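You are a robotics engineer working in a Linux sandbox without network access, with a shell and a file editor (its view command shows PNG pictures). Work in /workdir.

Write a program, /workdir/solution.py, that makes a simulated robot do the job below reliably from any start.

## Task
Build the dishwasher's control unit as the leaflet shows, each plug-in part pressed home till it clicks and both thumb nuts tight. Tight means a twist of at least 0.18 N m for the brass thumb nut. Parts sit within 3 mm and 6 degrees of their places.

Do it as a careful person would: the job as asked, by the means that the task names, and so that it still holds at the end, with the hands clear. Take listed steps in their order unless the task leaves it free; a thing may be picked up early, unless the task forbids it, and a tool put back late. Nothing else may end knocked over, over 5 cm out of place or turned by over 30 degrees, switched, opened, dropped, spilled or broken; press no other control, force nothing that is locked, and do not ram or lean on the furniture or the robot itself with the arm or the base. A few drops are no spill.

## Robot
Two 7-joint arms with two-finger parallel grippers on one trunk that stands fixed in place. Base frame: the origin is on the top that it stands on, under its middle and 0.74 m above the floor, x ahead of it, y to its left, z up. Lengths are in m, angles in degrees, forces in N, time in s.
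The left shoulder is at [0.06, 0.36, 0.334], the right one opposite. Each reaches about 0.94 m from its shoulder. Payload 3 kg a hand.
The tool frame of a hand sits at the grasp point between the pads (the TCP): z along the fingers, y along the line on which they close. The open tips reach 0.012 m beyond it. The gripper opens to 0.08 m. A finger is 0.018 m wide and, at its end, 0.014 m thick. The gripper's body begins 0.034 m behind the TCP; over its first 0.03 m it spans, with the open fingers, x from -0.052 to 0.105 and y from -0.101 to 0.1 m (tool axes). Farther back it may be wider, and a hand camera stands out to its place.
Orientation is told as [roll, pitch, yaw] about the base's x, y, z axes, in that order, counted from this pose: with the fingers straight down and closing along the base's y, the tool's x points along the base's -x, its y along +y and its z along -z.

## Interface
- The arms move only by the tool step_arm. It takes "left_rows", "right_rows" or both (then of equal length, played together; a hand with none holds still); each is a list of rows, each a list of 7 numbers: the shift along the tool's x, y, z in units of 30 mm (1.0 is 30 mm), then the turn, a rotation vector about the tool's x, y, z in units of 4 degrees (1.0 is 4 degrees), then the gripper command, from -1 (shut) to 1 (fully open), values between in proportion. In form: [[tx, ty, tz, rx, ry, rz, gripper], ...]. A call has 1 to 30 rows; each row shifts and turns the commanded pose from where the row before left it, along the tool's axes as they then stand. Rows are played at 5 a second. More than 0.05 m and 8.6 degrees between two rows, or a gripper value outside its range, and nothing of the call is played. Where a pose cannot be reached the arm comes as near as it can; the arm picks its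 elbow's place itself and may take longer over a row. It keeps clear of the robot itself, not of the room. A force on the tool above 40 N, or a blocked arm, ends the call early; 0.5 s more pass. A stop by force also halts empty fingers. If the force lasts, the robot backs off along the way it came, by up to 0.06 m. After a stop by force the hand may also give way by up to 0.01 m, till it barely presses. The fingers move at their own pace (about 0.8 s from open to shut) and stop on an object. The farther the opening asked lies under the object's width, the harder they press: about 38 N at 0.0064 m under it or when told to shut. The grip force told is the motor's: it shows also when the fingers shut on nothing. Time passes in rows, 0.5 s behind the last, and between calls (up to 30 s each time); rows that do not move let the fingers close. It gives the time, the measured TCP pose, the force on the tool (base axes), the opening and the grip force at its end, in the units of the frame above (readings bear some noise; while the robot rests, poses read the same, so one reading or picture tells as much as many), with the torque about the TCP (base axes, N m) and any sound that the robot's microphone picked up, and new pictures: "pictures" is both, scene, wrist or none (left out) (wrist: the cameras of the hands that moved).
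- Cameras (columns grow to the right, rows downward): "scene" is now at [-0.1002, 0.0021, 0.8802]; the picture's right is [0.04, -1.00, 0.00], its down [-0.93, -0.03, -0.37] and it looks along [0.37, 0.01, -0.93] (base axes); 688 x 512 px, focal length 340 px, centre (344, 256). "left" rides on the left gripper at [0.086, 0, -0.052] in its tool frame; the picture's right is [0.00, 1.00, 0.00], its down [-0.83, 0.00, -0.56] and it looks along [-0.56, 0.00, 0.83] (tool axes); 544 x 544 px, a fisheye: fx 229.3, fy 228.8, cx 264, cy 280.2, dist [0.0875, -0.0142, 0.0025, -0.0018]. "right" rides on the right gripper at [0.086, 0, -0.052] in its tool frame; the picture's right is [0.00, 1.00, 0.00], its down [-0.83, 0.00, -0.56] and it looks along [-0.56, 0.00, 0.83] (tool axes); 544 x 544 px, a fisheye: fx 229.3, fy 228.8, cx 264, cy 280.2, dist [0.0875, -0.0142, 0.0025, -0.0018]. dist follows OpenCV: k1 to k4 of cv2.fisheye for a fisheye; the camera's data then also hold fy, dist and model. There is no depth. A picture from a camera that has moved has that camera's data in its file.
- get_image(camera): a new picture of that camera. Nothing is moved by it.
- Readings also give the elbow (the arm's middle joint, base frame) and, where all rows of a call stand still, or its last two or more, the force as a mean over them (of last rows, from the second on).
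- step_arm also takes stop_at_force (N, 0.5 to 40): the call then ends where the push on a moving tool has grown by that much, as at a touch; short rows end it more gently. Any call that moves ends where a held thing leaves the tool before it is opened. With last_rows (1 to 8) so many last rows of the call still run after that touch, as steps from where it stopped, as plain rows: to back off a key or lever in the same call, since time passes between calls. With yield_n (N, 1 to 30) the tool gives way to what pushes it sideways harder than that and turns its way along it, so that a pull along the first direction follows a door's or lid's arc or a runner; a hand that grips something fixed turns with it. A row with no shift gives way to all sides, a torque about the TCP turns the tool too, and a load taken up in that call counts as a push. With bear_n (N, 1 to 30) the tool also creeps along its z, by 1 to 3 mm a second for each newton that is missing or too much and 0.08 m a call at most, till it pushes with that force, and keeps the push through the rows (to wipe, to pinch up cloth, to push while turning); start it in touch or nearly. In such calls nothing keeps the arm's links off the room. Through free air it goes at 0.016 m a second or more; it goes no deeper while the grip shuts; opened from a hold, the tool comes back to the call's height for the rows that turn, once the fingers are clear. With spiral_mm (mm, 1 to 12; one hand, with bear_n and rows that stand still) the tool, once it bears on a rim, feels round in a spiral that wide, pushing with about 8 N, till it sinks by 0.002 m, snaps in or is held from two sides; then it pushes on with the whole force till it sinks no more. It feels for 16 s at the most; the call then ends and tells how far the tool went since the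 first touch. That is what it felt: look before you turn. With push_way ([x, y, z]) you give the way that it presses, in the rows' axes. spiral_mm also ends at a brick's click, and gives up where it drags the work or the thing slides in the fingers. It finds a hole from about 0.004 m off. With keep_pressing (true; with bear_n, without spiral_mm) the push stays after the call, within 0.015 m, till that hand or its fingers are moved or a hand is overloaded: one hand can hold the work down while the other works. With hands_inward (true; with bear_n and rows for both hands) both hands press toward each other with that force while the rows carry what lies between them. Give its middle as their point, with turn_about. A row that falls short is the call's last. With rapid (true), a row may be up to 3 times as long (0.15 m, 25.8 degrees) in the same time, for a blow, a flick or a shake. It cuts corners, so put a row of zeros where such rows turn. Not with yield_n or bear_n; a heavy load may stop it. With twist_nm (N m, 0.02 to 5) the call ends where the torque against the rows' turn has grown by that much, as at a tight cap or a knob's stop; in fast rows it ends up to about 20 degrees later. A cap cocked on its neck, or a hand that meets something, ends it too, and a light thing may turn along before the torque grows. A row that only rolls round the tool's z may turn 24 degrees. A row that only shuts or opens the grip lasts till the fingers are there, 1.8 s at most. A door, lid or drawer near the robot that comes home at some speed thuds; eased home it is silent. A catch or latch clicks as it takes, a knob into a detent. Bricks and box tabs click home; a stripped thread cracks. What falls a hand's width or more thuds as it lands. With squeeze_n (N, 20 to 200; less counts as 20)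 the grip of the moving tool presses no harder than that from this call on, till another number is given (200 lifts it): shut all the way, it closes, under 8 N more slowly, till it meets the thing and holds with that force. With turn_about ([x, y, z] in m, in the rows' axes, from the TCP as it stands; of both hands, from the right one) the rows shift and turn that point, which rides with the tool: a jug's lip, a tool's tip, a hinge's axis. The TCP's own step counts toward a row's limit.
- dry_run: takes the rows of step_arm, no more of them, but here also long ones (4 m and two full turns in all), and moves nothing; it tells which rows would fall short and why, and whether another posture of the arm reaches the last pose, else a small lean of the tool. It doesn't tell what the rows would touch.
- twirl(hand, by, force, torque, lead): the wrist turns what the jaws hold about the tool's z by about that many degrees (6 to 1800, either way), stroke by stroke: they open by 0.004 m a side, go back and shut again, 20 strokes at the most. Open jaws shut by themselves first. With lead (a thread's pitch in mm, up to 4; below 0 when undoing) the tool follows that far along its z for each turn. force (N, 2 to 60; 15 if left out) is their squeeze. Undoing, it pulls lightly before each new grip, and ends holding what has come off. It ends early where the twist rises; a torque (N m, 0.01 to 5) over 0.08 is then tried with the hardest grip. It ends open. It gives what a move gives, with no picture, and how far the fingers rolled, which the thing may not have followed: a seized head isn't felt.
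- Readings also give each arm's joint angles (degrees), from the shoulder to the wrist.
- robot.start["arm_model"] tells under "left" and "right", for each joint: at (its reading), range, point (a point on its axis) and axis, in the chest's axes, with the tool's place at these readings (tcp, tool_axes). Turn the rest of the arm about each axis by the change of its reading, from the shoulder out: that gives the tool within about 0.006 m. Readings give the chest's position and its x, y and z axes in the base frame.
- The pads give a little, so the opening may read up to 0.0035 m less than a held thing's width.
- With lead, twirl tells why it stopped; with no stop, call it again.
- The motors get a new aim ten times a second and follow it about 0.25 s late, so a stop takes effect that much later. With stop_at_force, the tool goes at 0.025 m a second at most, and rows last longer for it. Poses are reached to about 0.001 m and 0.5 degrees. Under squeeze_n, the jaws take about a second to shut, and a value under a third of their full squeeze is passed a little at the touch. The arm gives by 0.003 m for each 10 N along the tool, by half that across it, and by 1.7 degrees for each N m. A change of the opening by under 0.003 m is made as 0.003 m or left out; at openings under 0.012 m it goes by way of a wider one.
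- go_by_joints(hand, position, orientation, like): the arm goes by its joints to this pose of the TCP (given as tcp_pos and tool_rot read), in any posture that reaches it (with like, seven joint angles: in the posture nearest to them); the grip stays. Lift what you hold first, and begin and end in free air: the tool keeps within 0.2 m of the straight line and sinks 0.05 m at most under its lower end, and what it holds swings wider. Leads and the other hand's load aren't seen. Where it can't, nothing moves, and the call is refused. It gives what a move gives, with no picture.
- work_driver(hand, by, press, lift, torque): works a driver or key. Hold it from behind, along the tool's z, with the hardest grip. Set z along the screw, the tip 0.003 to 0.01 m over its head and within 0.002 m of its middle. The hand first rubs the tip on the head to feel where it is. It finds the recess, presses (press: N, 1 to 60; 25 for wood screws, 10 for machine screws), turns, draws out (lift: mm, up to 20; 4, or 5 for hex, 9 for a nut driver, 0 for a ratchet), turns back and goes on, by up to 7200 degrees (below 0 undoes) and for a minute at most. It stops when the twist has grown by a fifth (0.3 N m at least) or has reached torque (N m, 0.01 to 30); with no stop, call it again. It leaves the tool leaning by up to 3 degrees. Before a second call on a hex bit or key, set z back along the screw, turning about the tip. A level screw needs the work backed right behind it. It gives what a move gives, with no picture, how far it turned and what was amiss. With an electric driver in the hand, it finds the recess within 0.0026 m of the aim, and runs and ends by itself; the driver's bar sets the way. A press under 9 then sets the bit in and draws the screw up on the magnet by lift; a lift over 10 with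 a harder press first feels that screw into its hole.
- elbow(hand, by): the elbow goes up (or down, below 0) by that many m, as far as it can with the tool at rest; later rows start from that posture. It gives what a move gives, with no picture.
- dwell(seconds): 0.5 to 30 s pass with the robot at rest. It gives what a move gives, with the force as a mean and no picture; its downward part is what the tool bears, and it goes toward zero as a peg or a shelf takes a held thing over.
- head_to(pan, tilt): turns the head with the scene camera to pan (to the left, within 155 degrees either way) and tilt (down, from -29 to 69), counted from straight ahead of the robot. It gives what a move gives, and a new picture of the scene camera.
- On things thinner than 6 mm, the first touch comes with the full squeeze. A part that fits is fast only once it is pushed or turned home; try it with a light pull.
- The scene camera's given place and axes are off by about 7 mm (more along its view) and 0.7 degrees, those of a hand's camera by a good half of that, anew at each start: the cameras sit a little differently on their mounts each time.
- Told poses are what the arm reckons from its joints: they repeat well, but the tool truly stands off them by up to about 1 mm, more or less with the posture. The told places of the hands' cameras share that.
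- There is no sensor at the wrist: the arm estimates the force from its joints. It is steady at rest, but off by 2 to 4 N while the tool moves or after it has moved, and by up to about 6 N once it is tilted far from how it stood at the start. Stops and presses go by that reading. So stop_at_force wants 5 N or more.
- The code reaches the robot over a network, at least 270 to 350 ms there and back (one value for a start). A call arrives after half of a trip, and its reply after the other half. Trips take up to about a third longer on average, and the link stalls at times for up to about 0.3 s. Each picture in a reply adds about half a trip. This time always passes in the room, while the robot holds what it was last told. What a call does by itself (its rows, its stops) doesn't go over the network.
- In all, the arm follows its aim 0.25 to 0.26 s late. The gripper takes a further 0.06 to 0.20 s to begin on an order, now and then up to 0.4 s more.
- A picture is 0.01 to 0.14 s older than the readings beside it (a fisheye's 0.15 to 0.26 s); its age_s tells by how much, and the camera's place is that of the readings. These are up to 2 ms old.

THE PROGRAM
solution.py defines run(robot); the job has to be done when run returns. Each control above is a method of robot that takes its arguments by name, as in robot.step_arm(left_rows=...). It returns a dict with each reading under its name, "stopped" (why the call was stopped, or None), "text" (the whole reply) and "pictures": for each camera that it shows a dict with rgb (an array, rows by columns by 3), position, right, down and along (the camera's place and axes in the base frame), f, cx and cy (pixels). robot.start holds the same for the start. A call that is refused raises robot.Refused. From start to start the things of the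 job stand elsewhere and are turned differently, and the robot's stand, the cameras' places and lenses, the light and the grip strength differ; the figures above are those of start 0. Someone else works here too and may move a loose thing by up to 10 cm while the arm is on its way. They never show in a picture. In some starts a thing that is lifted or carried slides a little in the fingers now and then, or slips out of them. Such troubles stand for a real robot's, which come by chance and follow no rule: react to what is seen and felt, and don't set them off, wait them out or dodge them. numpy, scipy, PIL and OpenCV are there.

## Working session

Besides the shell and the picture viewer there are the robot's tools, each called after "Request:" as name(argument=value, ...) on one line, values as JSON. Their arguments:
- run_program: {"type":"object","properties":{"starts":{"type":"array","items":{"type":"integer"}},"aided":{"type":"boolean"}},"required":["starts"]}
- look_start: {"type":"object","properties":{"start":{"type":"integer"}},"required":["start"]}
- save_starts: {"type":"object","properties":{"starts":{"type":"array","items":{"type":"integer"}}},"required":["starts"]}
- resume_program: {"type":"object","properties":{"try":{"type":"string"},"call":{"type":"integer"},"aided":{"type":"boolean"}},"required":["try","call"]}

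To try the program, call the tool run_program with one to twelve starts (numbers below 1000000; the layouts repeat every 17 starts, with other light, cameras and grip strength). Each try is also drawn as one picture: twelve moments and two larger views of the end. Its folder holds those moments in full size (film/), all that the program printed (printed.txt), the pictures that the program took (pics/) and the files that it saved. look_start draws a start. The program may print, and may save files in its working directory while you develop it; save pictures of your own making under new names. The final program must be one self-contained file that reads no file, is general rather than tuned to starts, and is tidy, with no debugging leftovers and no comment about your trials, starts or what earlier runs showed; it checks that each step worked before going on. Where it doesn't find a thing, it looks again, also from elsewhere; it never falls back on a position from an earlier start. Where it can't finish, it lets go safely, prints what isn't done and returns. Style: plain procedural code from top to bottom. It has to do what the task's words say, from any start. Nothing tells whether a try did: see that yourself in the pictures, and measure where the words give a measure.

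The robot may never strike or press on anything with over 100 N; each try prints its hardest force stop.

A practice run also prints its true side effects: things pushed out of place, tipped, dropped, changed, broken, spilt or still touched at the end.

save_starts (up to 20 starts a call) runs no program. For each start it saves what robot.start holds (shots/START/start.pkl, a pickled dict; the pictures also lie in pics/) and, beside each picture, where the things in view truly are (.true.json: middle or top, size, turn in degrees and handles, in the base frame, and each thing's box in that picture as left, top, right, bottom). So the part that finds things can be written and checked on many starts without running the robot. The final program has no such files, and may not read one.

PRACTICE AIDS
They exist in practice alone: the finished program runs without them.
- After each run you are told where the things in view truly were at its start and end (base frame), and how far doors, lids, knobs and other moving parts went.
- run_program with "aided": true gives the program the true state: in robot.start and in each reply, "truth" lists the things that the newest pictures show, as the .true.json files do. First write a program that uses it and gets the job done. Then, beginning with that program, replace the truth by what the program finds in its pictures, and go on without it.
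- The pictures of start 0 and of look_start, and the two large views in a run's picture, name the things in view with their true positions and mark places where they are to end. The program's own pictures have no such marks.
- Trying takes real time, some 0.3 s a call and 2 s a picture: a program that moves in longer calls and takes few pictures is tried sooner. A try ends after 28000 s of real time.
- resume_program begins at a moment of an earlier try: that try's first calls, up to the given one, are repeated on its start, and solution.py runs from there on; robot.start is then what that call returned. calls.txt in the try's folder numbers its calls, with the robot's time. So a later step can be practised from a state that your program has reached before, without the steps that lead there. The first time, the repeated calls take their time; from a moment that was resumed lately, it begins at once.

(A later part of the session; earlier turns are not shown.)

```bash
cd /workdir && cat src/55_board.py src/60_parts.py src/62_astray.py
```

```text
# ---------------------------------------------------------------- finding the board and the leaflet

# Bright dots on the board, in mm: its vias, and the four contacts in each socket.
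VIAS = [(13.0, 64.9), (9.4, 58.8), (75.3, 64.5), (57.4, 40.4), (53.9, 25.8), (-64.0, 34.3), (-40.3, 33.7),
        (-28.7, 30.4), (-94.0, 28.4), (-43.2, 20.6), (-19.1, 23.0), (18.1, 23.6), (-47.7, 9.7), (-57.6, 5.7),
        (-96.1, 3.5), (-3.8, 4.8), (57.1, -3.1), (47.8, -7.0), (2.4, -23.1), (39.7, -29.4), (-19.0, -33.1),
        (10.8, -42.5), (3.3, -48.0), (-62.5, -49.5), (46.9, -54.3), (41.5, -57.9), (41.3, -63.0), (44.2, -68.6),
        (97.6, -37.1), (100.0, -50.1), (-74.6, -28.8)]
CONTACTS = {"buzzer": (3.2, 3.4), "capacitor": (4.0, 4.4), "program module": (3.4, 10.8), "small relay": (4.4, 6.9),
            "heater relay": (6.2, 7.9), "yellow fuse": (2.8, 6.8), "red fuse": (2.8, 6.8),
            "blue jumper": (3.2, 5.4), "white jumper": (3.2, 5.4)}
DOTS = np.array([(u, v, BOARD_TOP / MM) for u, v in VIAS + [
    (u + du, v + dv) for kind, (a, b) in CONTACTS.items() for u, v in KINDS[kind]["seats"]
    for du in (-a, a) for dv in (-b, b)]]) * MM
WORK_AREA = ((-0.26, 0.78), (-0.7, 0.7))


def table_grid(area, step, height):
    xs, ys = np.arange(*area[0], step), np.arange(*area[1], step)
    return lattice(xs, ys, [height]).reshape(len(xs), len(ys), 3)


def sharpness(picture, points):
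    """How much a picture counts at these points: more where it is near and looks down steeply."""
    way = camera(picture)[0] - points
    return sees(picture, points) * way[..., 2] / norm(way) ** 3


def green_patch(pictures):
    """Where the green circuit board lies, but for a half turn; None if it isn't seen."""
    step = 3 * MM
    grid = table_grid(WORK_AREA, step, BOARD_TOP)
    colours = np.array([sample(picture["light"], project(picture, grid)) for picture in pictures])
    weights = np.array([sharpness(picture, grid) for picture in pictures])
    green = weighted_median(colours[..., 1] - colours[..., ::2].max(-1), weights) * weights.any(0)
    green = np.clip(green - np.median(green[green > -0.1]), 0, 0.3).astype(np.float32)
    middle = grid.reshape(-1, 3)[blur(green, 0.06 / step).argmax()] * [1, 1, 0]
    inside = lattice(np.linspace(-0.111, 0.111, 24), np.linspace(-0.076, 0.076, 18), [0])
    border = inside[(abs(inside[:, :2]) > [0.11, 0.075]).any(1)]

    def contrast(spots):
        inner, outer = (sample(green, (spread(spots, border * scale) - grid[0, 0])[..., 1::-1] / step)
                        for scale in ([1, 1, 1], [1.07, 1.11, 1]))
        return (inner - outer).mean(1)

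    spots = middle + lattice(np.arange(-0.04, 0.041, 0.005), np.arange(-0.04, 0.041, 0.005), np.arange(0, 180, 3.0))
    spot, score = best_of(contrast, spots[contrast(spots).argmax()], [0.003, 0.003, 1.5], 2)
    return spot if score > 0.07 else None


def find_dots(picture, spot, reach, slack):
    """Matches the board's dots, first as a whole within reach, then each within slack.

    Gives how well they match, which of them were found, and their pixels."""
    step = 0.4 * MM
    grid = table_grid([(-size - 2 * reach - slack, size + 2 * reach + slack) for size in (0.105, 0.075)], step, BOARD_TOP)
    places = spread(spot[None], grid.reshape(-1, 3)).reshape(grid.shape)
    flat = sample(picture["light"], project(picture, places))[..., 0]
    bright = blur(flat, 2.2) - blur(flat, 4.0)
    capped = np.clip(bright, -0.05, 0.08)
    dots = spread(spot[None], DOTS)[0]
    shown = np.flatnonzero(sees(picture, dots) & ~hidden(camera(picture)[0], dots, opaque_parts()))
    far, near, warps = round(reach / step), round(slack / step) + 1, int(reach / 0.003)
    best, cells = -np.inf, None
    for stretch, twist in 0.012 * lattice(*[np.arange(-warps, warps + 1)] * 2):
        warped = DOTS[shown, :2] @ [[1 + stretch, twist], [-twist, 1 + stretch]]
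        centres = np.round((warped - grid[0, 0, :2]) / step).astype(int)
        votes = sum((capped[i - far:i + far + 1, j - far:j + far + 1] for i, j in centres), np.zeros((1, 1)))
        if votes.max() > best:
            best, cells = votes.max(), centres + np.unravel_index(votes.argmax(), votes.shape) - far
    found, points = [], []
    for k, (a, b) in zip(shown, cells):
        w = bright[a - near:a + near + 1, b - near:b + near + 1]
        i, j = np.unravel_index(w.argmax(), w.shape)
        if 0 < min(i, j) and max(i, j) < 2 * near and w[i, j] > 0.03:
            fine = [(v[0] - v[2]) / (2 * (v[0] + v[2] - 2 * v[1]) - 1e-9)
                    for v in (w[i - 1:i + 2, j], w[i, j - 1:j + 2])]
            found.append(k)
            points.append(grid[a + i - near, b + j - near] + np.r_[fine, 0] * step)
    return best, np.array(found, int), project(picture, spread(spot[None], np.reshape(points, (-1, 3)))[0])


def right_way_round(pictures, spot):
    return max((spot, spot + [0, 0, 180]), key=lambda s: sum(find_dots(p, s, 0.016, 0.001)[0] for p in pictures))


def calibrate(near, far, spot):
    """Finds together where the board lies and how both cameras sit. Tells whether the dots agree."""
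    spot = right_way_round(near[::2], spot)
    x = np.r_[world["mount"]["left"], world["mount"]["right"], spot / [MM, MM, 1]]
    for pictures, reach, slack, scale in ((near, 0.018, 0.002, 1.0), (near, 0.006, 0.002, 0.6),
                                          (near + far, 0.01, 0.002, 1.0), (near + far, 0.004, 0.0016, 0.5)):
        matches = [(picture, *find_dots(picture, spot, reach, slack)[1:]) for picture in pictures]
        matches = [match for match in matches if len(match[1]) > 25]

        def misses(x):
            dots = spread(x[None, 12:] * [MM, MM, 1], DOTS)[0]
            return np.concatenate([(project(picture, dots[k], x[6 * HANDS.index(picture["hand"]):][:6]) - pixels).ravel()
                                   for picture, k, pixels in matches] + [x[:12] * 0.05])

        fit = least_squares(misses, x, loss="cauchy", f_scale=scale, max_nfev=30)
        x, spot = fit.x, fit.x[12:] * [MM, MM, 1]
        world["mount"] = {"left": x[:6], "right": x[6:12]}
    world["board"] = spot
    return np.mean(abs(fit.fun) < 1) > 0.7 and len(fit.fun) > 60 * len(near)


def locate_board(picture, spot, reach=0.005):
    """The board's spot as this one picture shows it near the given one, or None."""
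    fewest, yaw = 6 if reach < 0.006 else 10, spot[2]
    for slack in (0.002, 0.0012):
        _, k, pixels = find_dots(picture, spot, reach, slack)
        if len(k) < fewest:
            return None

        def misses(x):
            return np.r_[(project(picture, spread(x[None] * [MM, MM, 1], DOTS[k])[0]) - pixels).ravel(), x[2] - yaw]

        fit = least_squares(misses, spot / [MM, MM, 1], loss="cauchy", f_scale=0.7)
        spot, reach = fit.x * [MM, MM, 1], 0.001
    good = (norm(fit.fun[:-1].reshape(-1, 2)) < 1.3).sum()
    return spot if good >= max(fewest, 0.55 * len(k)) else None


def find_leaflet(pictures):
    """Where the leaflet stands: its white margin has to be brighter than what lies just outside."""
    length, width = LEAFLET_SIZE
    along, across = np.linspace(0.08, 0.92, 7), np.linspace(-0.44, 0.44, 8)

    def outline(gap):
        flat = [(a * length, s * (width / 2 + gap)) for a in along for s in (-1, 1)]
        flat += [(x, a * width) for a in across for x in (-gap, length + gap)]
        return np.c_[flat, np.zeros(len(flat))] @ turn(1, -LEAFLET_SLOPE).T

    def contrast(spots, gap):
        inner, outer, total = spread(spots, outline(-gap)), spread(spots, outline(gap)), 0
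        front = apply(turn(2, spots[:, 2]) @ turn(1, -LEAFLET_SLOPE), UP)
        for picture in pictures:
            grey, a, b = picture["light"][..., 1], project(picture, inner), project(picture, outer)
            facing = np.einsum("ni,ni->n", camera(picture)[0] - spots * [1, 1, 0], front) > 0.05
            rise = np.clip(sample(grey, a) - sample(grey, b), -0.4, 0.4)
            total = total + facing * (rise * sample(open_view(picture), a) * sample(open_view(picture), b)).sum(1)
        return total

    ranges, bearings, yaws = lattice(np.arange(0.3, 0.7, 0.014), np.arange(-70, 70, 1.8), np.arange(-45, 46, 4.5)).T
    spots = np.c_[ranges * np.cos(np.radians(bearings)), ranges * np.sin(np.radians(bearings)), bearings + yaws]
    rough = [best_of(lambda s: contrast(s, 0.007), spot, [0.006, 0.006, 2], 2)
             for spot in spots[np.argsort(-contrast(spots, 0.016))[:12]]]
    spot, score = best_of(lambda s: contrast(s, 0.003), max(rough, key=lambda r: r[1])[0], [0.002, 0.002, 0.5], 2)
    return spot if score > 15 else None


# ---------------------------------------------------------------- finding the parts

# The ways a part can rest, by which of its axes is upright.
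RESTS = {"standing": EYE, "lying": turn(1, 90), "on edge": turn(0, 90)}
SPLIT = np.array([[1, -1, 0], [0, -1, 1], [1 / 3, 1 / 3, 1 / 3]]).T


def outline(kind, eyes):
    """Short stretches of a body's edges in its own frame, as seen from each eye.

    Gives their middles, their half lengths as vectors and whether they are in sight."""
    half = size_of(kind) / 2
    if KINDS[kind]["round"]:
        bearing = np.arctan2(eyes[:, 1:2], eyes[:, :1])
        grazing = np.arccos(np.minimum(half[0] / np.maximum(norm(eyes[:, :2]), 1e-6), 1))[:, None]
        rim, side = np.tile(np.arange(12) * np.pi / 6, 2), np.repeat([-1, 1], 3)
        angle = bearing + np.c_[np.broadcast_to(rim, (len(eyes), 24)), side * grazing]
        level = np.r_[np.repeat([-1, 1], 12), np.tile([-2 / 3, 0, 2 / 3], 2)]
        radial = np.stack([np.cos(angle), np.sin(angle), 0 * angle], -1)
        stretch = np.cross(UP, radial) * half[0] * np.pi / 12
        stretch[:, 24:] = UP * half[2] / 3
        shown = (level[:24] * eyes[:, 2:] > half[2]) | (np.cos(rim) > np.cos(grazing))
        return radial * half[0] + level[:, None] * half[2] * UP, stretch, np.c_[shown, np.tile(grazing > 0, 6)]
    edges = [(np.roll([t, a, b], i), EYE[i]) for i in range(3) for a in (-1, 1) for b in (-1, 1) for t in (-0.6, 0, 0.6)]
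    middles, ways = np.array(edges).transpose(1, 0, 2)
    shown = ((middles * eyes[:, None] > half) & (abs(middles) == 1)).any(-1)
    return middles * half, ways * half * 0.3, shown


def edge_evidence(kind, p, R, picture, blur_px=1.0):
    """For each pose: how strongly the picture shows the part's edges, summed and as a mean."""
    eye = camera(picture)[0]
    middles, stretches, shown = outline(kind, np.einsum("nji,nj->ni", R, eye - p))
    keep = shown.any(0)
    middles = p[:, None] + middles[..., keep, :] @ R.transpose(0, 2, 1)
    centre = project(picture, middles)
    along = project(picture, middles + stretches[..., keep, :] @ R.transpose(0, 2, 1)) - centre
    length = norm(along) + 1e-6
    across = along[..., ::-1] * [blur_px, -blur_px] / length[..., None]
    rise = sum(sample(picture["light"], centre + t * along + across) - sample(picture["light"], centre + t * along - across)
               for t in (-0.5, 0.5)) / 2
    weight = shown[:, keep] * length * sample(open_view(picture), centre)
    total = (np.log1p(norm(rise) / 0.12) * weight).sum(1)
    return total, weight.sum(1)


def tint(picture, p, R, half):
    """The colour of what fills this box, against the table round it (log of the ratio)."""
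    inside = p + (lattice(*[[-0.6, 0, 0.6]] * 3) * half) @ R.T
    ring = p * [1, 1, 0] + apply(turn(2, np.arange(0, 360, 9)), [norm(half) + 0.016, 0, 0])
    inside, ring = inside[sees(picture, inside)], ring[sees(picture, ring)]
    if len(inside) < 14 or len(ring) < 10:
        return None
    body, table = (sample(picture["light"], project(picture, points)) for points in (inside, ring))
    return np.median(body @ SPLIT, 0) - np.median(table @ SPLIT, 0)


def edge_map(pictures, grid):
    """Sharp edges on which the pictures agree in this level, as vectors of twice their angle."""
    total, weights = 0, 0
    for picture in pictures:
        flat = sample(picture["light"], project(picture, grid))
        fine = blur(flat, 0.7) - blur(flat, 3)
        gx, gy = (cv2.Sobel(fine, -1, *way, scale=1 / 8) for way in ((0, 1), (1, 0)))
        xx, xy, yy = (np.einsum("ijk,ijk->ij", a, b) for a, b in ((gx, gx), (gx, gy), (gy, gy)))
        weight = cv2.resize(sharpness(picture, grid[::3, ::3]), xx.shape[::-1])
        total, weights = total + np.dstack([xx - yy, 2 * xy]) * (weight / (xx + yy + 0.03 ** 2))[..., None], weights + weight
    return (total / (weights[..., None] + 1.5)).astype(np.float32)


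def likely_spots(kind, rest, pictures, area, maps):
    """The spots where the outline of the part's upper face shows best, each with how well."""
    step = 2 * MM
    half = abs(RESTS[rest]) @ size_of(kind) / 2
    upright_round = KINDS[kind]["round"] and rest == "standing"
    level = round(half[2] * (1 if KINDS[kind]["round"] and not upright_round else 2) / 0.004) * 0.004
    grid = table_grid(area, step, level)
    if level not in maps:
        maps[level] = edge_map(pictures, grid)
    edges = maps[level]
    angles = np.repeat([0, 90, 180, 270], 4) + np.tile([-33, -11, 11, 33], 4)
    rim = apply(turn(2, angles), [1, 0, 0])
    if not upright_round:
        angles, rim = np.repeat([0, 90, 180, 270], 4), rim / abs(rim).max(1)[:, None]
    best, yaws = np.zeros(edges.shape[:2], np.float32), np.zeros(edges.shape[:2])
    for yaw in [0] if upright_round else range(0, 180, 12):
        sides = np.zeros((4,) + best.shape, np.float32)
        for k, (point, angle) in enumerate(zip(rim * half @ turn(2, yaw).T / step, np.radians(2 * (angles + yaw)))):
            across = edges @ np.float32([np.cos(angle), np.sin(angle)])
            sides[k // 4] += cv2.warpAffine(across, np.array([[1, 0, -point[1]], [0, 1, -point[0]]]), best.shape[::-1])
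        score = np.sqrt(np.maximum(sides / 4, 0)).mean(0) ** 2
        yaws[score > best], best = yaw, np.maximum(best, score)
    peaks = (best == cv2.dilate(best, np.ones((11, 11)))) & (best > 0.08)
    spots = np.c_[grid[peaks][:, :2], yaws[peaks], best[peaks]][np.argsort(-best[peaks])]
    return spots[distances(np.c_[spots[:, :2], 0 * spots[:, 0]] + 0.005 * UP, np.r_[STAND, furnishings()]).min(1) > 0.002]


def resting(kind, rest, spots):
    """The poses of a part that rests on the table in this way at each spot."""
    height = extent(kind, rest)[2] / 2 + PLATE[2] * (kind == "guard")
    return np.c_[spots[:, :2], np.full(len(spots), height)], turn(2, spots[:, 2]) @ rest


def clearest(pictures, p, count):
    weights = np.array([sharpness(picture, p[None])[0] for picture in pictures])
    return [pictures[i] for i in np.argsort(-weights)[:count] if weights[i] > 0.25 * weights.max()]


def tint_miss(kind, tints):
    """How far colours are from the part's, in units of its usual scatter."""
    usual = np.array(KINDS[kind]["tint"])
    scatter = np.r_[np.full(2, 0.07 + 0.16 * norm(usual[:2])), 0.65 if KINDS[kind]["round"] else 0.4]
    return norm((tints - usual) / scatter)


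def colour_miss(kind, p, R, pictures):
    tints = [t for t in (tint(picture, p, R, size_of(kind) / 2) for picture in pictures) if t is not None]
    return tint_miss(kind, np.median(tints, 0)) if tints else 9.0


def fit_spot(kind, rest, spot, pictures, reach=0.003):
    """Shifts and turns a resting part till its edges fit best. Gives the spot and their mean strength."""
    def strength(spots, blur_px=1.0):
        sums, lengths = np.sum([edge_evidence(kind, *resting(kind, rest, spots), picture, blur_px)
                                for picture in pictures], 0)
        return sums / (lengths + 5)

    turning = 0 if KINDS[kind]["round"] and abs(rest[2, 2]) > 0.5 else 1
    shifts = np.arange(-reach, reach + 1e-6, 0.0015)
    spots = spot + lattice(shifts, shifts, np.arange(-8, 9, 4) if turning else [0])
    return best_of(strength, spots[strength(spots, 1.6).argmax()], [0.0006, 0.0006, 2 * turning], 3)


def top_evidence(kind, p, R, picture, others):
    """How well the picture shows the place of the part's top, and how much it looks like the top (0 to 1)."""
    mark, half = KINDS[kind]["mark"], size_of(kind) / 2
    rows = np.linspace(-0.4, 0.4, 5) * half[0] * (not mark["proud"] and not KINDS[kind]["round"])
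    on, left, right = (p + lattice(rows, np.multiply(places, MM), [half[2] + mark["proud"] * MM]) @ R.T for places in (
        np.r_[mark["on"], np.negative(mark["on"])], mark["off"], np.negative(mark["off"])))
    eye = camera(picture)[0]
    way = eye - on.mean(0)
    quality = (0.7 if mark["proud"] else way @ R[:, 2] / norm(way)) / norm(way)
    body = placed(shape_of(kind)[:1 if mark["proud"] else 0], p, R)
    if not sees(picture, on).all() or hidden(eye, on, np.r_[others, body]).any():
        return 0.0, 0.0
    shifts = np.array([-1, 0, 1])[:, None, None] * MM * R[:, 1]
    on, left, right = (sample(picture["light"], project(picture, points + shifts)).mean(1) @ mark["gain"]
                       for points in (on, left, right))
    return np.clip((quality - 1.7) / 2, 0, 1), mark["base"] + (on - np.maximum(left, right)).max()


def spot_of(part):
    """A part's pose as a spot on the table and the way it rests there."""
    return np.r_[part["p"][:2], 0], part["R"]


def sightings(kinds, rests, pictures, area):
    """Where parts of these kinds seem to be, the best first, as (merit, kind, p, R)."""
    found, maps = [], {}
    for kind in kinds:
        for rest in rests(kind):
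            for *spot, match in likely_spots(kind, rest, pictures, area, maps)[:90 if kind == "capacitor" else 20]:
                (p,), (R,) = resting(kind, RESTS[rest], np.array([spot]))
                best = clearest(pictures, p, 6)
                miss = colour_miss(kind, p, R, best)
                if miss < 4 and match + 0.1 * (kind == "capacitor") > 0.2 + 0.04 * miss:
                    spot, strength = fit_spot(kind, RESTS[rest], np.array(spot), best[:4], 0.0045)
                    (p,), (R,) = resting(kind, RESTS[rest], spot[None])
                    found.append((match + 0.4 * strength - 0.1 * miss + 0.2 * (kind == "capacitor"), kind, p, R))
    return sorted(found, key=lambda sighting: -sighting[0])


def is_wanted(kind, p, R):
    """Whether a part of this kind is missing, and nothing else is known to be at this place."""
    return (any(part["kind"] == kind for part in missing_parts())
            and clearance(placed(shape_of(kind, 0), p, R), np.r_[part_solids(), furnishings()]) > -0.007)


def adopt(found, since):
    """Gives the clear sightings to the parts that are missing."""
    for merit, kind, p, R in found:
        if merit > 0.82 and is_wanted(kind, p, R):
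            part = min((part for part in missing_parts() if part["kind"] == kind),
                       key=lambda part: norm(part.get("p", p + UP) - p))
            part.update(state="loose", p=p, R=R, margin=3.0, top_known=KINDS[kind]["mark"] is None, since=since,
                        sought=False, fell=False)
            part.setdefault("home", p)
            note("found", kind, p, R[:, 2].round(1), round(merit, 2))


def read_top(part, pictures):
    """Settles which way the part's top points, as far as the pictures tell.

    Gives the possible poses, the likeliest first."""
    kind, (spot, rest) = part["kind"], spot_of(part)
    near = [picture for picture in pictures if norm(camera(picture)[0] - part["p"]) < 0.3]
    near = clearest(near, part["p"], 6) if near else []
    others, options = np.r_[part_solids(part), furnishings()], []
    for quarter in (0,) if KINDS[kind]["round"] else (0, 90):
        fitted, strength = fit_spot(kind, rest, spot + [0, 0, quarter], near or clearest(pictures, part["p"], 4))
        alone = [resting(kind, rest, fit_spot(kind, rest, fitted, [picture], 0.0015)[0][None]) for picture in near]
        (p,), (R,) = resting(kind, rest, fitted[None])
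        for flip in (EYE, turn(1, 180)):
            seen, likeness = np.reshape([top_evidence(kind, q[0], S[0] @ flip, picture, others)
                                         for picture, (q, S) in zip(near, alone)], (-1, 2)).T
            marked = seen @ (likeness.clip(0, 1) - 0.5)
            options.append(dict(score=2.5 * strength + marked, marked=marked, seen=seen.sum(), p=p, R=R @ flip))
    options.sort(key=lambda option: -option["score"])
    best, second = options[:2]
    part.update(p=best["p"], R=best["R"], top_known=best["marked"] > 0.3 and best["score"] - second["score"] > 0.35)
    return options


# ---------------------------------------------------------------- finding a part that fell on the board

CHANGE_STEP = 1.0 * MM
CHANGE_GRID = table_grid(((-0.25, 0.25), (-0.2, 0.2)), CHANGE_STEP, RIM_TOP)


def change_map(kind, old, new):
    """Where a picture shows something of this kind's colour that the old one of the bare board didn't.

    Gives that (0 to 1) and whether it can be told, as an image in the level of the sockets' rims."""
    views, known = [], 1
    for picture, board, parts in ((old, *world["at_first"]), (new, world["board"], opaque_parts())):
        places = spread(board[None], CHANGE_GRID.reshape(-1, 3)).reshape(CHANGE_GRID.shape)
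        views.append(blur(sample(picture["light"], project(picture, places)), 1.0) @ SPLIT.astype(np.float32))
        coarse = places[1::2, 1::2]
        free = ~hidden(camera(picture)[0], coarse.reshape(-1, 3), swollen(parts, 0.002))
        free = free.reshape(coarse.shape[:2]) & sees(picture, coarse)
        known = known * cv2.resize(free.astype(np.float32), places.shape[1::-1])
    before, after = views
    before += np.median((after - before)[known > 0.5], 0)
    change = np.min([norm((after - np.roll(before, shift, (0, 1))) * [1, 1, 0.6])
                     for shift in lattice([-1, 0, 1], [-1, 0, 1])], 0)
    table = (known > 0.5) & (abs(CHANGE_GRID[..., :2]) > [0.15, 0.09]).any(-1)
    alike = np.exp(-tint_miss(kind, after - np.median(after[table], 0)) ** 2 / 18)
    return np.dstack([np.clip(change / 0.15 - 0.5, 0, 1) * alike * known, known]).astype(np.float32)


def newness(changes, points):
    """How far the pictures agree that something new is at these points."""
    p, R = flat_pose(world["board"])
    total = 0
    for picture, change in changes:
        eye = camera(picture)[0]
        level = eye + (points - eye) * (eye[2] - RIM_TOP) / np.maximum(eye[2] - points[..., 2:], 0.02)
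        total = total + sample(change, ((level - p) @ R - CHANGE_GRID[0, 0])[..., 1::-1] / CHANGE_STEP)
    return total[..., 0] / (total[..., 1] + 1)


def stray_pose(kind, changes):
    """The pose of a part that lies anyhow on or against the board, and how well it fits the pictures."""
    inside = lattice(*[[-0.36, 0, 0.36]] * 3) * size_of(kind) * (0.8 if KINDS[kind]["round"] else 1)
    places = on_board(lattice(np.arange(-0.17, 0.17, 0.004), np.arange(-0.115, 0.115, 0.004), np.arange(0.01, 0.11, 0.004)))
    places = places[np.argsort(-newness(changes, places))[:3000]]
    ball = lattice(*[[-1, 0, 1]] * 3) * 0.3 * size_of(kind).mean()
    middle = places[newness(changes, places[:, None] + ball).mean(1).argmax()]
    pictures = clearest([picture for picture, _ in changes], middle, 7)
    others = np.r_[TABLE, part_solids(), placed(BOARD[[0, 2, 3]], *flat_pose(world["board"]))]

    def merit(p, R, blur_px):
        sums, lengths = np.sum([edge_evidence(kind, p, R, picture, blur_px) for picture in pictures], 0)
        points = p[:, None] + inside @ R.transpose(0, 2, 1)
        sunk = np.maximum(-distances(points.reshape(-1, 3), swollen(others, 0.002)).min(1), 0)
        return sums / (lengths + 5) + 2 * newness(changes, points).mean(1) - 800 * sunk.reshape(len(p), -1).mean(1)

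    random, best = np.random.default_rng(1), []
    p, R = middle + random.normal(size=(6000, 3)) * 0.004, Rotation.random(6000, random_state=1).as_matrix()
    p[:1500], R[:1500] = p[:1500], turn(2, random.uniform(0, 360, 1500)) @ np.tile(list(RESTS.values()), (500, 1, 1))
    for spread_, kept, blur_px in ((1, 60, 2.5), (0.6, 30, 2), (0.4, 20, 1.5), (0.25, 10, 1), (0.12, 5, 1), (0, 1, 1)):
        merits = merit(p, R, blur_px)
        best = np.argsort(-merits)[:kept]
        noise = random.normal(size=(2, 2400, 3)) * spread_ * (np.arange(2400) >= kept)[:, None]
        p, R = np.resize(p[best], (2400, 3)) + 0.003 * noise[0], spin(10 * noise[1]) @ np.resize(R[best], (2400, 3, 3))
    return p[0], R[0], merits.max(), newness(changes, p[0] + inside @ R[0].T).mean()
```

```bash
cd /workdir && cat src/65_looking.py src/70_planning.py
```

```text
# ---------------------------------------------------------------- looking round and keeping track

# For the left camera, mirrored for the right: the place looked at (x, y), the yaw and the dip of the view.
SURVEY = ((0.52, 0.42, 0, 80), (0.56, 0.14, 0, 75), (0.36, 0.02, -90, 85), (0.3, 0.25, -45, 88),
          (0.13, 0.08, -110, 85), (-0.02, 0.14, -110, 80), (0.27, 0.47, 60, 85))
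# Distance, dip and yaw of the views of the board that show how a camera sits.
BOARD_VIEWS = ((0.26, 85, -45), (0.19, 62, -130), (0.19, 62, -45), (0.19, 62, 40), (0.2, 88, 0))
SIDE = {"left": 1, "right": -1}
NEARBY_YAWS = np.array([0, -15, 15, -30, 30])
ALL_YAWS = np.arange(0, 360, 30)
AS_DELIVERED = {kind: ["standing"] if kind in ("buzzer", "heater relay", "spacer", "guard", "thumb nut") else ["lying"]
                for kind in KINDS}


def any_rest(kind):
    return ["standing"] if kind == "guard" else list(RESTS)[:2 if KINDS[kind]["round"] else 3]


def loose_parts():
    return [part for part in world["parts"] if part["state"] == "loose"]


def missing_parts():
    return [part for part in world["parts"] if part["state"] == "missing"]


def missing_kinds():
    return sorted({part["kind"] for part in missing_parts()})


def pictures_since(number):
    return [picture for picture in world["pictures"] if picture["number"] >= number]


def in_plain_sight(part, picture):
    corners = part["p"] + (lattice(*[[-0.4, 0.4]] * 3) * size_of(part["kind"])) @ part["R"].T
    others = np.r_[part_solids(part), furnishings(), loads()]
    return sees(picture, corners).all() and not hidden(camera(picture)[0], corners, others).any()


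def look(hand):
    """Takes a picture, and marks the parts as missing that it should show but doesn't."""
    picture = take_picture(hand)
    picture["number"] = world["taken"]
    world.update(taken=world["taken"] + 1, pictures=world["pictures"][-29:] + [picture])
    for part in loose_parts():
        if norm(camera(picture)[0] - part["p"]) < 0.33 and in_plain_sight(part, picture):
            spot, rest = spot_of(part)
            if fit_spot(part["kind"], rest, spot, [picture])[1] < 0.8:
                part["state"] = "missing"
                note("gone", part["kind"], part["p"])
    return picture


def look_at(target, ranges, dips, yaws, hands=HANDS):
    """Takes a camera to where it sees the target, and gives its picture; None if there is no such place."""
    for hand, q in viewpoint(target, ranges, dips, yaws, hands)[:8]:
        if travel(hand, q):
            return look(hand)
    return None


def survey(shift=0.0):
    """Pictures of the whole table from above."""
    first = world["taken"]
    for hand in sorted(HANDS, key=lambda hand: hand != world["active"]):
        for x, y, yaw, dip in SURVEY:
            look_at(np.array([x + shift, SIDE[hand] * (y + shift), 0]), (0.4, 0.43, 0.46), (dip, dip - 10),
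                    SIDE[hand] * (yaw + NEARBY_YAWS), (hand,))
    return pictures_since(first)


def look_around(centre, distance, hands=HANDS):
    """Pictures of one place from above and from three sides."""
    first = world["taken"]
    for yaw in (-100, 0, 100):
        look_at(centre * [1, 1, 0], (distance, distance + 0.05), (72, 85, 60), yaw + 1.5 * NEARBY_YAWS, hands)
    return pictures_since(first)


def set_board(spot):
    """Notes where the board lies, and with it the parts on it."""
    (p0, R0), (p1, R1) = flat_pose(world["board"]), flat_pose(spot)
    for part in world["parts"]:
        if part["state"] == "fitted":
            part.update(p=p1 + R1 @ R0.T @ (part["p"] - p0), R=R1 @ R0.T @ part["R"])
    world["board"] = spot


def find_board_again(hands=HANDS):
    for distance in (0.28, 0.36):
        pictures = look_around(on_board([0, 0, 0]), distance, hands)
        patch = green_patch(pictures) if pictures else None
        if patch is not None:
            patch[2] = world["board"][2] + (patch[2] - world["board"][2] + 90) % 180 - 90
        for start in [world["board"]] + ([] if patch is None else [patch, patch + [0, 0, 180]]):
            for picture in pictures:
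                spot = locate_board(picture, start, 0.012)
                if spot is not None:
                    set_board(spot)
                    return True
    return False


def take_stock():
    """Finds the leaflet, the board and the parts, and how the cameras sit. Tells whether it can go on."""
    for shift in (0, 0.04, -0.04):
        first = world["taken"]
        world["leaflet"] = None
        pictures = survey(shift)
        leaflet = find_leaflet(pictures)
        world.update(leaflet=leaflet, board=np.zeros(3))
        board = None if leaflet is None else green_patch(pictures)
        if board is None:
            continue
        world["board"] = board
        for hand in sorted(HANDS, key=lambda hand: hand != world["active"]):
            for distance, dip, yaw in BOARD_VIEWS:
                look_at(on_board([0, 0, BOARD_TOP]), distance + np.array([0, 0.03, 0.06]),
                        (dip, dip + (10 if dip < 80 else -10)), SIDE[hand] * (yaw + NEARBY_YAWS), (hand,))
        world["bare_board"] = pictures_since(first)[len(pictures):]
        if calibrate(world["bare_board"], pictures, board):
            world["leaflet"] = None
            again = find_leaflet(pictures)
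            world["leaflet"] = leaflet if again is None else again
            adopt(sightings(KINDS, AS_DELIVERED.get, pictures_since(first), WORK_AREA), first)
            world["at_first"] = world["board"], part_solids()
            return True
    return False


def search_table(place, distance):
    """Looks for the missing parts on the table round this place."""
    first = world["taken"]
    pictures = look_around(place, distance)
    area = [(x - 0.6 * distance - 0.03, x + 0.6 * distance + 0.03) for x in place[:2]]
    if pictures:
        adopt(sightings(missing_kinds(), any_rest, pictures, area), first)


def search_everywhere(shift):
    """Looks over the whole table for the missing parts, and then more closely where one may be."""
    first = world["taken"]
    found = sightings(missing_kinds(), any_rest, survey(shift), WORK_AREA)
    adopt(found, first)
    for _, kind, p, R in [sighting for sighting in found if is_wanted(*sighting[1:])][:4]:
        if is_wanted(kind, p, R):
            search_table(p, 0.24)


def search_board(part):
    """Looks for a missing part on the board, by comparing it with the pictures of the bare board."""
    pairs = []
    for old in sorted(world["bare_board"], key=lambda picture: picture["hand"] != world["active"]):
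        hand, q = old["hand"], old["joints"]
        if clearance(whole_arm(hand, q)[5:], surroundings(hand)) > 0.004 and travel(hand, q):
            pairs.append((old, look(hand)))
    if len(pairs) < 3:
        return
    spots = [spot for spot in (locate_board(new, world["board"], 0.012) for _, new in pairs) if spot is not None]
    if spots:
        set_board(np.median(spots, 0))
    p, R, merit, filled = stray_pose(part["kind"], [(new, change_map(part["kind"], old, new)) for old, new in pairs])
    note("stray", part["kind"], p, R[:, 2].round(2), round(merit, 2), round(filled, 2), [new["number"] for _, new in pairs])
    if filled > 0.25:
        part.update(state="astray", p=p, R=R, margin=2.0)


def find_missing(kind=None):
    """Looks for the missing parts near where they were, and everywhere while one of this kind is needed."""
    for part in missing_parts():
        if part["state"] == "missing" and "p" in part and (not part.get("sought") or part["kind"] == kind):
            part["sought"] = True
            search_table(part["p"], 0.24)
            if part["state"] == "missing" and part.get("fell"):
                search_board(part)
            if part["state"] == "missing":
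                search_table(part["p"], 0.3)
    for shift in (0.03, -0.03):
        if any(kind in (None, part["kind"]) for part in missing_parts()):
            search_everywhere(shift)


def inspect(part):
    """Looks at a part from more sides till it is clear which way its top points."""
    viewed = []
    for _ in range(5):
        options = read_top(part, pictures_since(part["since"]))
        if part["top_known"] or part["state"] != "loose":
            break
        picture = None
        for option in sorted(options, key=lambda option: option["seen"] > 0.8):
            top = option["R"][:, 2]
            if picture is None and top[2] > -0.7 and not any(top @ way > 0.7 for way in viewed):
                viewed.append(top)
                dips, yaws = ((65, 80), ALL_YAWS) if top[2] > 0.7 else ((42, 52, 62), heading(-top) + 1.5 * NEARBY_YAWS)
                picture = look_at(part["p"], (0.14, 0.17, 0.21), dips, yaws)
        if picture is None or part["state"] != "loose":
            break
    part["top_known"] = True


# ---------------------------------------------------------------- planning grasps

HOVER = 0.065
TILTS = [0, -12, 12, -24, 24, -33, -42, 38, 47, 55, 64]
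PAD = lattice(np.linspace(-8, 8, 9), [0], np.linspace(-5, 11, 9)) * MM


def is_upright(part):
    return part["R"][2, 2] > 0.7 or (KINDS[part["kind"]]["mark"] is None and part["R"][2, 2] < -0.7)


def grips(kind, rest, tipping, straight, spacing):
    """Ways to hold a part that rests as given, with the fingers closing along y, at heights spacing mm apart.

    The part is to be tipped about y by that angle before it is set down.
    Gives their costs and the tool's poses from the part's middle."""
    half = extent(kind, rest) / 2
    if tipping:
        ways = lattice(np.array([-35, -32, -29]) + 90 * (tipping < 0), np.arange(-18, 19, 1.5), np.arange(-6, 30))
    else:
        ways = lattice([0] if straight else TILTS, [0] if straight and KINDS[kind]["round"] else [0, -5, 5, -9, 9],
                       half[2] / MM + np.arange(-9, 12, spacing))
    p, R = np.c_[ways[:, 1], 0 * ways[:, 1], ways[:, 2]] * MM, tool(0, ways[:, 0])
    hand, tipped = hand_solids(2 * half[1]), turn(1, tipping)
    over_table = np.minimum(lowest(placed(hand, p, R)) + half[2],
                            lowest(placed(hand, p @ tipped.T, tipped @ R)) + (abs(tipped) @ half)[2])
    pads, face, astride = p[:, None] + PAD @ R.transpose(0, 2, 1), half.copy(), True
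    if KINDS[kind]["round"] and abs(rest[1, 2]) < 0.7:
        across = 0 if abs(rest[2, 2]) > 0.7 else 2
        face[across] = 0.005
        reach = pads[..., across] * (abs(pads) <= face + 1e-5).all(-1)
        astride = (reach.min(1) < -0.0015) & (reach.max(1) > 0.0015)
    touching = (abs(pads) <= face + 1e-5).all(-1)
    cover = touching.mean(1) / np.minimum(face[::2] / 0.009, 1).prod()
    middle = (pads * touching[..., None]).sum(1) / np.maximum(touching.sum(1), 1)[:, None]
    cost = 4 * np.maximum(0.8 - cover, 0) + 300 * np.maximum(0.003 - over_table, 0)
    cost += 20 * abs(p[:, 0]) if tipping else 80 * abs(p[:, 0]) + 80 * abs(middle[:, 0]) + abs(ways[:, 0]) / 16
    cost += 3 * (half[2] - p[:, 2])
    good = np.flatnonzero((cover > 0.25) & (over_table > 0.0012) & astride)
    good = good[clearance(placed(PALM, p[good], R[good]), placed(shape_of(kind), np.zeros(3), rest)) > 0.003]
    good = good[np.argsort(cost[good])[:8 if tipping else None]]
    return cost[good], p[good], R[good]


def askew(kind, rest):
    """By how many degrees the part's faces stand off the pads."""
    along = abs(rest[1])
    return np.degrees(np.arccos(min(1, max(along[2], norm(along[:2]) if KINDS[kind]["round"] else along.max()))))


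def crowding(shape, p, R, fixed, wanted):
    """The cost of the hand's standing at each pose, for how near it comes to things."""
    near = fixed[1:][distances(p[::len(p) // 50 + 1], fixed[1:]).min(0) < 0.2]
    gaps = np.concatenate([clearance(placed(shape, p[i:i + 500], R[i:i + 500]), near) for i in range(0, len(p), 500)])
    return 3 * np.maximum(1 - gaps / wanted, 0) ** 2 + 1000 * (gaps < 0)


def stretch(hand, p, R):
    """A rough cost of tool poses, for how near to the shoulder or how far from it the wrist would be."""
    distance = norm(p - WRIST[2] * R[..., 2] - SHOULDER[hand])
    return 25 * np.maximum(0.36 - distance, 0) + 15 * np.maximum(distance - 0.72, 0)


def is_barred(hand, p, R):
    return any(hand == h and norm(p - q) < 0.012 and norm(spin_of(R.T @ S)) < 14 for h, q, S in world["barred"])


def way_in(hand, p, R, shape, fixed, rise, upward=False):
    """How the tool gets straight down to a pose: the cost, and the posture to start from; or None."""
    best_low = None if is_barred(hand, p, R) else stance(hand, p, R, fixed)
    slants = [UP] if upward else [UP, -R[:, 2], UP - R[:, 0] * [1, 1, 0], UP + R[:, 0] * [1, 1, 0]]
    for extra, way in enumerate(slants if best_low else []):
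        line = p + np.linspace(0, rise, 9)[:, None] * way / max(way[2], 0.5)
        gaps = clearance(placed(shape, line, R), fixed[1:])
        if gaps.min() > 0 and gaps[-1] > 0.008:
            low, high = best_low, stance(hand, line[-1], R, fixed, best_low[0])
            if high is None:
                high = stance(hand, line[-1], R, fixed)
                low = high and stance(hand, p, R, fixed, high[0])
            if low:
                return (low[1] + high[1]) / 3 + 0.3 * extra, high[0]
    return None


def closings(part, rough):
    """The ways the fingers can close on a part: how it rests in the grip's frame, and that frame's yaws.

    Only a rough grip may be askew or on a jumper's loop."""
    if KINDS[part["kind"]]["round"] and abs(part["R"][2, 2]) > 0.97:
        return [(turn(0, 180 * (part["R"][2, 2] < 0)), np.arange(0, 360, 15))]
    level = 2 if KINDS[part["kind"]]["round"] else abs(part["R"][2]).argmin()
    yaws = heading(part["R"][:, level]) + np.arange(0, 360, 15 if rough and part["kind"] != "guard" else 90)
    ways = [(turn(2, -yaw) @ part["R"], np.array([yaw])) for yaw in yaws]
    return [way for way in ways if rough or KINDS[part["kind"]]["mark"] is not LOOP or abs(way[0][1, 2]) < 0.7]


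def endings(hand, p, R, cost, shape, fixed, rise):
    """The first few of these poses that the tool can be lowered to, as (cost, index, posture above it)."""
    order = np.argsort(cost + stretch(hand, p, R))[:40]
    ways = ((j, way_in(hand, p[j], R[j], shape, fixed, rise, True)) for j in order if cost[j] < 100)
    return list(itertools.islice(((cost[j] + way[0], j, way[1]) for j, way in ways if way), 10))


def transfers(part, tipping, goals, final, rough=False):
    """Plans for moving a part to one of the goals, the best first.

    goals(rest) gives rows of x, y, z, yaw and cost for the part as it rests in the grip's frame."""
    kind, plans, bound = part["kind"], [], 100
    for rest, yaws in closings(part, rough):
        width, ending = extent(kind, rest)[1], turn(1, tipping) @ rest
        width += 0.016 * abs(rest[1, 2]) * (KINDS[kind]["mark"] is LOOP)
        onto_side = rest[2, 2] < -0.7 and abs(ending[2, 0]) > 0.7
        if tipping and not (is_upright(dict(part, R=ending)) or onto_side):
            continue
        straight = final and (KINDS[kind]["round"] or kind == "guard")
        costs, offsets, tilts = grips(kind, rest, tipping, straight, 3.0 if rough else 1.5)
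        if not len(costs):
            continue
        costs = costs + askew(kind, rest) / 12
        targets = goals(ending)
        if not len(targets):
            continue
        grip, yaw = lattice(np.arange(len(costs)), np.arange(len(yaws))).T
        p, R = part["p"] + apply(turn(2, yaws[yaw]), offsets[grip]), turn(2, yaws[yaw]) @ tilts[grip]
        turned = turn(2, targets[:, 3]) @ turn(1, tipping)
        end_p, end_R = targets[:, :3] + np.einsum("tij,gj->gti", turned, offsets), turned @ tilts[:, None]
        gaps = np.minimum(width + np.array([0.016, 0.008]), FULL_OPENING)
        letting_go = hand_solids(width + (0.004 if final else 0.01))
        for hand in sorted(HANDS, key=lambda hand: stretch(hand, p, R).min()):
            if stretch(hand, p, R).min() > 3.5 + 2 * (not plans) or stretch(hand, end_p, end_R).min() > 6:
                continue
            fixed = surroundings(hand, skip=part)
            taking = np.array([crowding(hand_solids(gap), p, R, fixed, 0.008) for gap in gaps]) + [[0], [0.8]]
            guess, room, ends = costs[grip] + taking.min(0) + stretch(hand, p, R), None, {}
            if final:
                room = crowding(letting_go, end_p.reshape(-1, 3), end_R.reshape(-1, 3, 3), fixed, 0.004)
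                room = room.reshape(len(costs), -1) + targets[:, 4]
                guess += (room + stretch(hand, end_p, end_R)).min(1)[grip]
            tries = collections.Counter()
            for i in np.argsort(guess):
                if guess[i] > bound or tries.total() > 80:
                    break
                g, gap, attitude = grip[i], gaps[taking[:, i].argmin()], R[i].round(2).tobytes()
                if tries[attitude] == 2:
                    continue
                tries[attitude] += 1
                down = way_in(hand, p[i], R[i], hand_solids(gap), fixed, HOVER)
                if down and g not in ends:
                    cost = room[g] if final else crowding(letting_go, end_p[g], end_R[g], fixed, 0.02) + targets[:, 4]
                    ends[g] = endings(hand, end_p[g], end_R[g], cost, letting_go, fixed, rise_for(kind, final))
                for cost, j, q in ends[g] if down else []:
                    total = costs[g] + taking[:, i].min() + down[0] + cost + abs(q - down[1]).max() / 250
                    total += 0.3 * (hand != world["active"])
                    bound = min(bound, total - (0.3 if final else 0.6))
                    plans.append(dict(
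                        cost=total, hand=hand, width=width, gap=gap, final=final, rough=rough, grasp=(p[i], R[i]), before=down[1],
                        load=(kind, -tilts[g].T @ offsets[g], tilts[g].T @ rest), after=q,
                        goal=(targets[j, :3], turn(2, targets[j, 3]) @ ending)))
    return sorted(plans, key=lambda plan: plan["cost"])


def rise_for(kind, final):
    """How far above its goal a part is brought before it is lowered."""
    on_stud = final and kind in ("spacer", "guard", "thumb nut")
    return STUD_TOP + 0.022 - LEVELS.get(kind, BOARD_TOP) if on_stud else HOVER


def plan_fitting(part, seat):
    kind = part["kind"]
    p, _ = seat_pose(kind, seat)

    def goals(rest):
        yaws = np.arange(0, 360, 15) if KINDS[kind]["round"] else np.array([0, 180]) - heading(rest[:, 0])
        return np.array([[*p, world["board"][2] + yaw, 0] for yaw in yaws])

    return next(iter(transfers(part, 0, goals, True)), None) if is_upright(part) else None


def free_spots(part, seat):
    """Places between the things on the table with room for a part, each with its cost."""
    corners = on_board(lattice([-0.14, 0.14], [-0.085, 0.085], [0]))
    sheet = spread(world["leaflet"][None], lattice([0, 0.15], [-0.2, 0.2], [0]))[0]
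    known = np.r_[corners, sheet, list(SHOULDER.values()), [other["home"] for other in world["parts"] if "home" in other]]
    hull = cv2.convexHull(known[:, :2].astype(np.float32))
    spots = np.r_[[part["p"] * [1, 1, 0]], table_grid(WORK_AREA, 0.025, 0).reshape(-1, 3)]
    spots = spots[[cv2.pointPolygonTest(hull, (float(x), float(y)), True) > -0.01 for x, y, _ in spots]]
    room = distances(spots + 0.01 * UP, np.r_[STAND, furnishings(), part_solids(part)]).min(1)
    spots, room = spots[room > 0.038], room[room > 0.038]
    cost = 2 * norm(spots - part["p"]) + 2 * norm(spots - corners.mean(0)) + 25 * np.maximum(0.075 - room, 0)
    cost += 15 * np.maximum(0.16 - distances(spots + 0.05 * UP, STAND).min(1), 0)
    above_seat = seat_pose(part["kind"], seat)[0] + 0.08 * UP
    cost += np.min([stretch(hand, spots + 0.08 * UP, DOWNWARD) + stretch(hand, above_seat, DOWNWARD)
                    for hand in HANDS], 0)
    order = np.argsort(cost)[:150]
    return spots[order], cost[order] - cost.min(initial=99)


def table_goals(part, seat, whim=0):
    """The function that gives the goals on the table for a part, as transfers takes it.

    whim blurs their costs, so that other goals than the most obvious come up."""
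    spots, costs = free_spots(part, seat)
    i, yaw = lattice(np.arange(len(spots)), ALL_YAWS).T
    costs = costs[i] / (1 + whim) + whim * world["random"].random(len(i))

    def goals(rest):
        return np.c_[resting(part["kind"], rest, spots[i])[0], yaw, costs]

    return goals


def plan_staging(part, seat, depth, whim=0):
    """A plan that sets the part down where it can be fitted from, in at most depth such moves.

    Its entry "onward" is the cost of the moves that follow."""
    goals, found = table_goals(part, seat, whim), []
    for tippings in ([0],) if is_upright(part) else ([90, -90], [0])[:depth]:
        plans = sorted((plan for tipping in tippings for plan in transfers(part, tipping, goals, False)),
                       key=lambda plan: plan["cost"])
        tried = []
        for plan in plans:
            p, R = plan["goal"]
            if len(tried) == 5 + whim or any(norm(p - q) < 0.04 and norm(spin_of(R.T @ S)) < 40 for q, S in tried):
                continue
            tried.append((p, R))
            was, part["p"], part["R"] = (part["p"], part["R"]), p, R
            onward = plan_fitting(part, seat) if is_upright(part) else depth > 1 and plan_staging(part, seat, depth - 1)
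            part["p"], part["R"] = was
            if onward:
                found.append(dict(plan, onward=onward["cost"] + onward.get("onward", -2) + 2))
                if onward["cost"] < 3.5 or len(found) == 3:
                    break
        if found and min(plan["cost"] + plan["onward"] for plan in found) < 12:
            break
    return min(found, key=lambda plan: plan["cost"] + plan["onward"], default=None)


def plan_shifting(part, seat):
    """A plan that takes the part, gripped in any way, to another place with room round it."""
    def goals(rest):
        rows = everywhere(rest)
        return rows[norm(rows[:, :2] - part["p"][:2]) > 0.05]

    everywhere = table_goals(part, seat, 1)
    return next(iter(transfers(part, 0, goals, False, True)), None)


def plan_move(part, seat):
    """The next move for a part: to its seat if that goes well enough, else to a better place on the table."""
    direct = plan_fitting(part, seat)
    if direct and direct["cost"] < 4.5:
        return direct
    staged = plan_staging(part, seat, 2)
    if direct and not (staged and staged["onward"] < direct["cost"] - 2):
        return direct
    return staged or plan_staging(part, seat, 2, 4) or plan_staging(part, seat, 2, 10) or plan_shifting(part, seat)
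```

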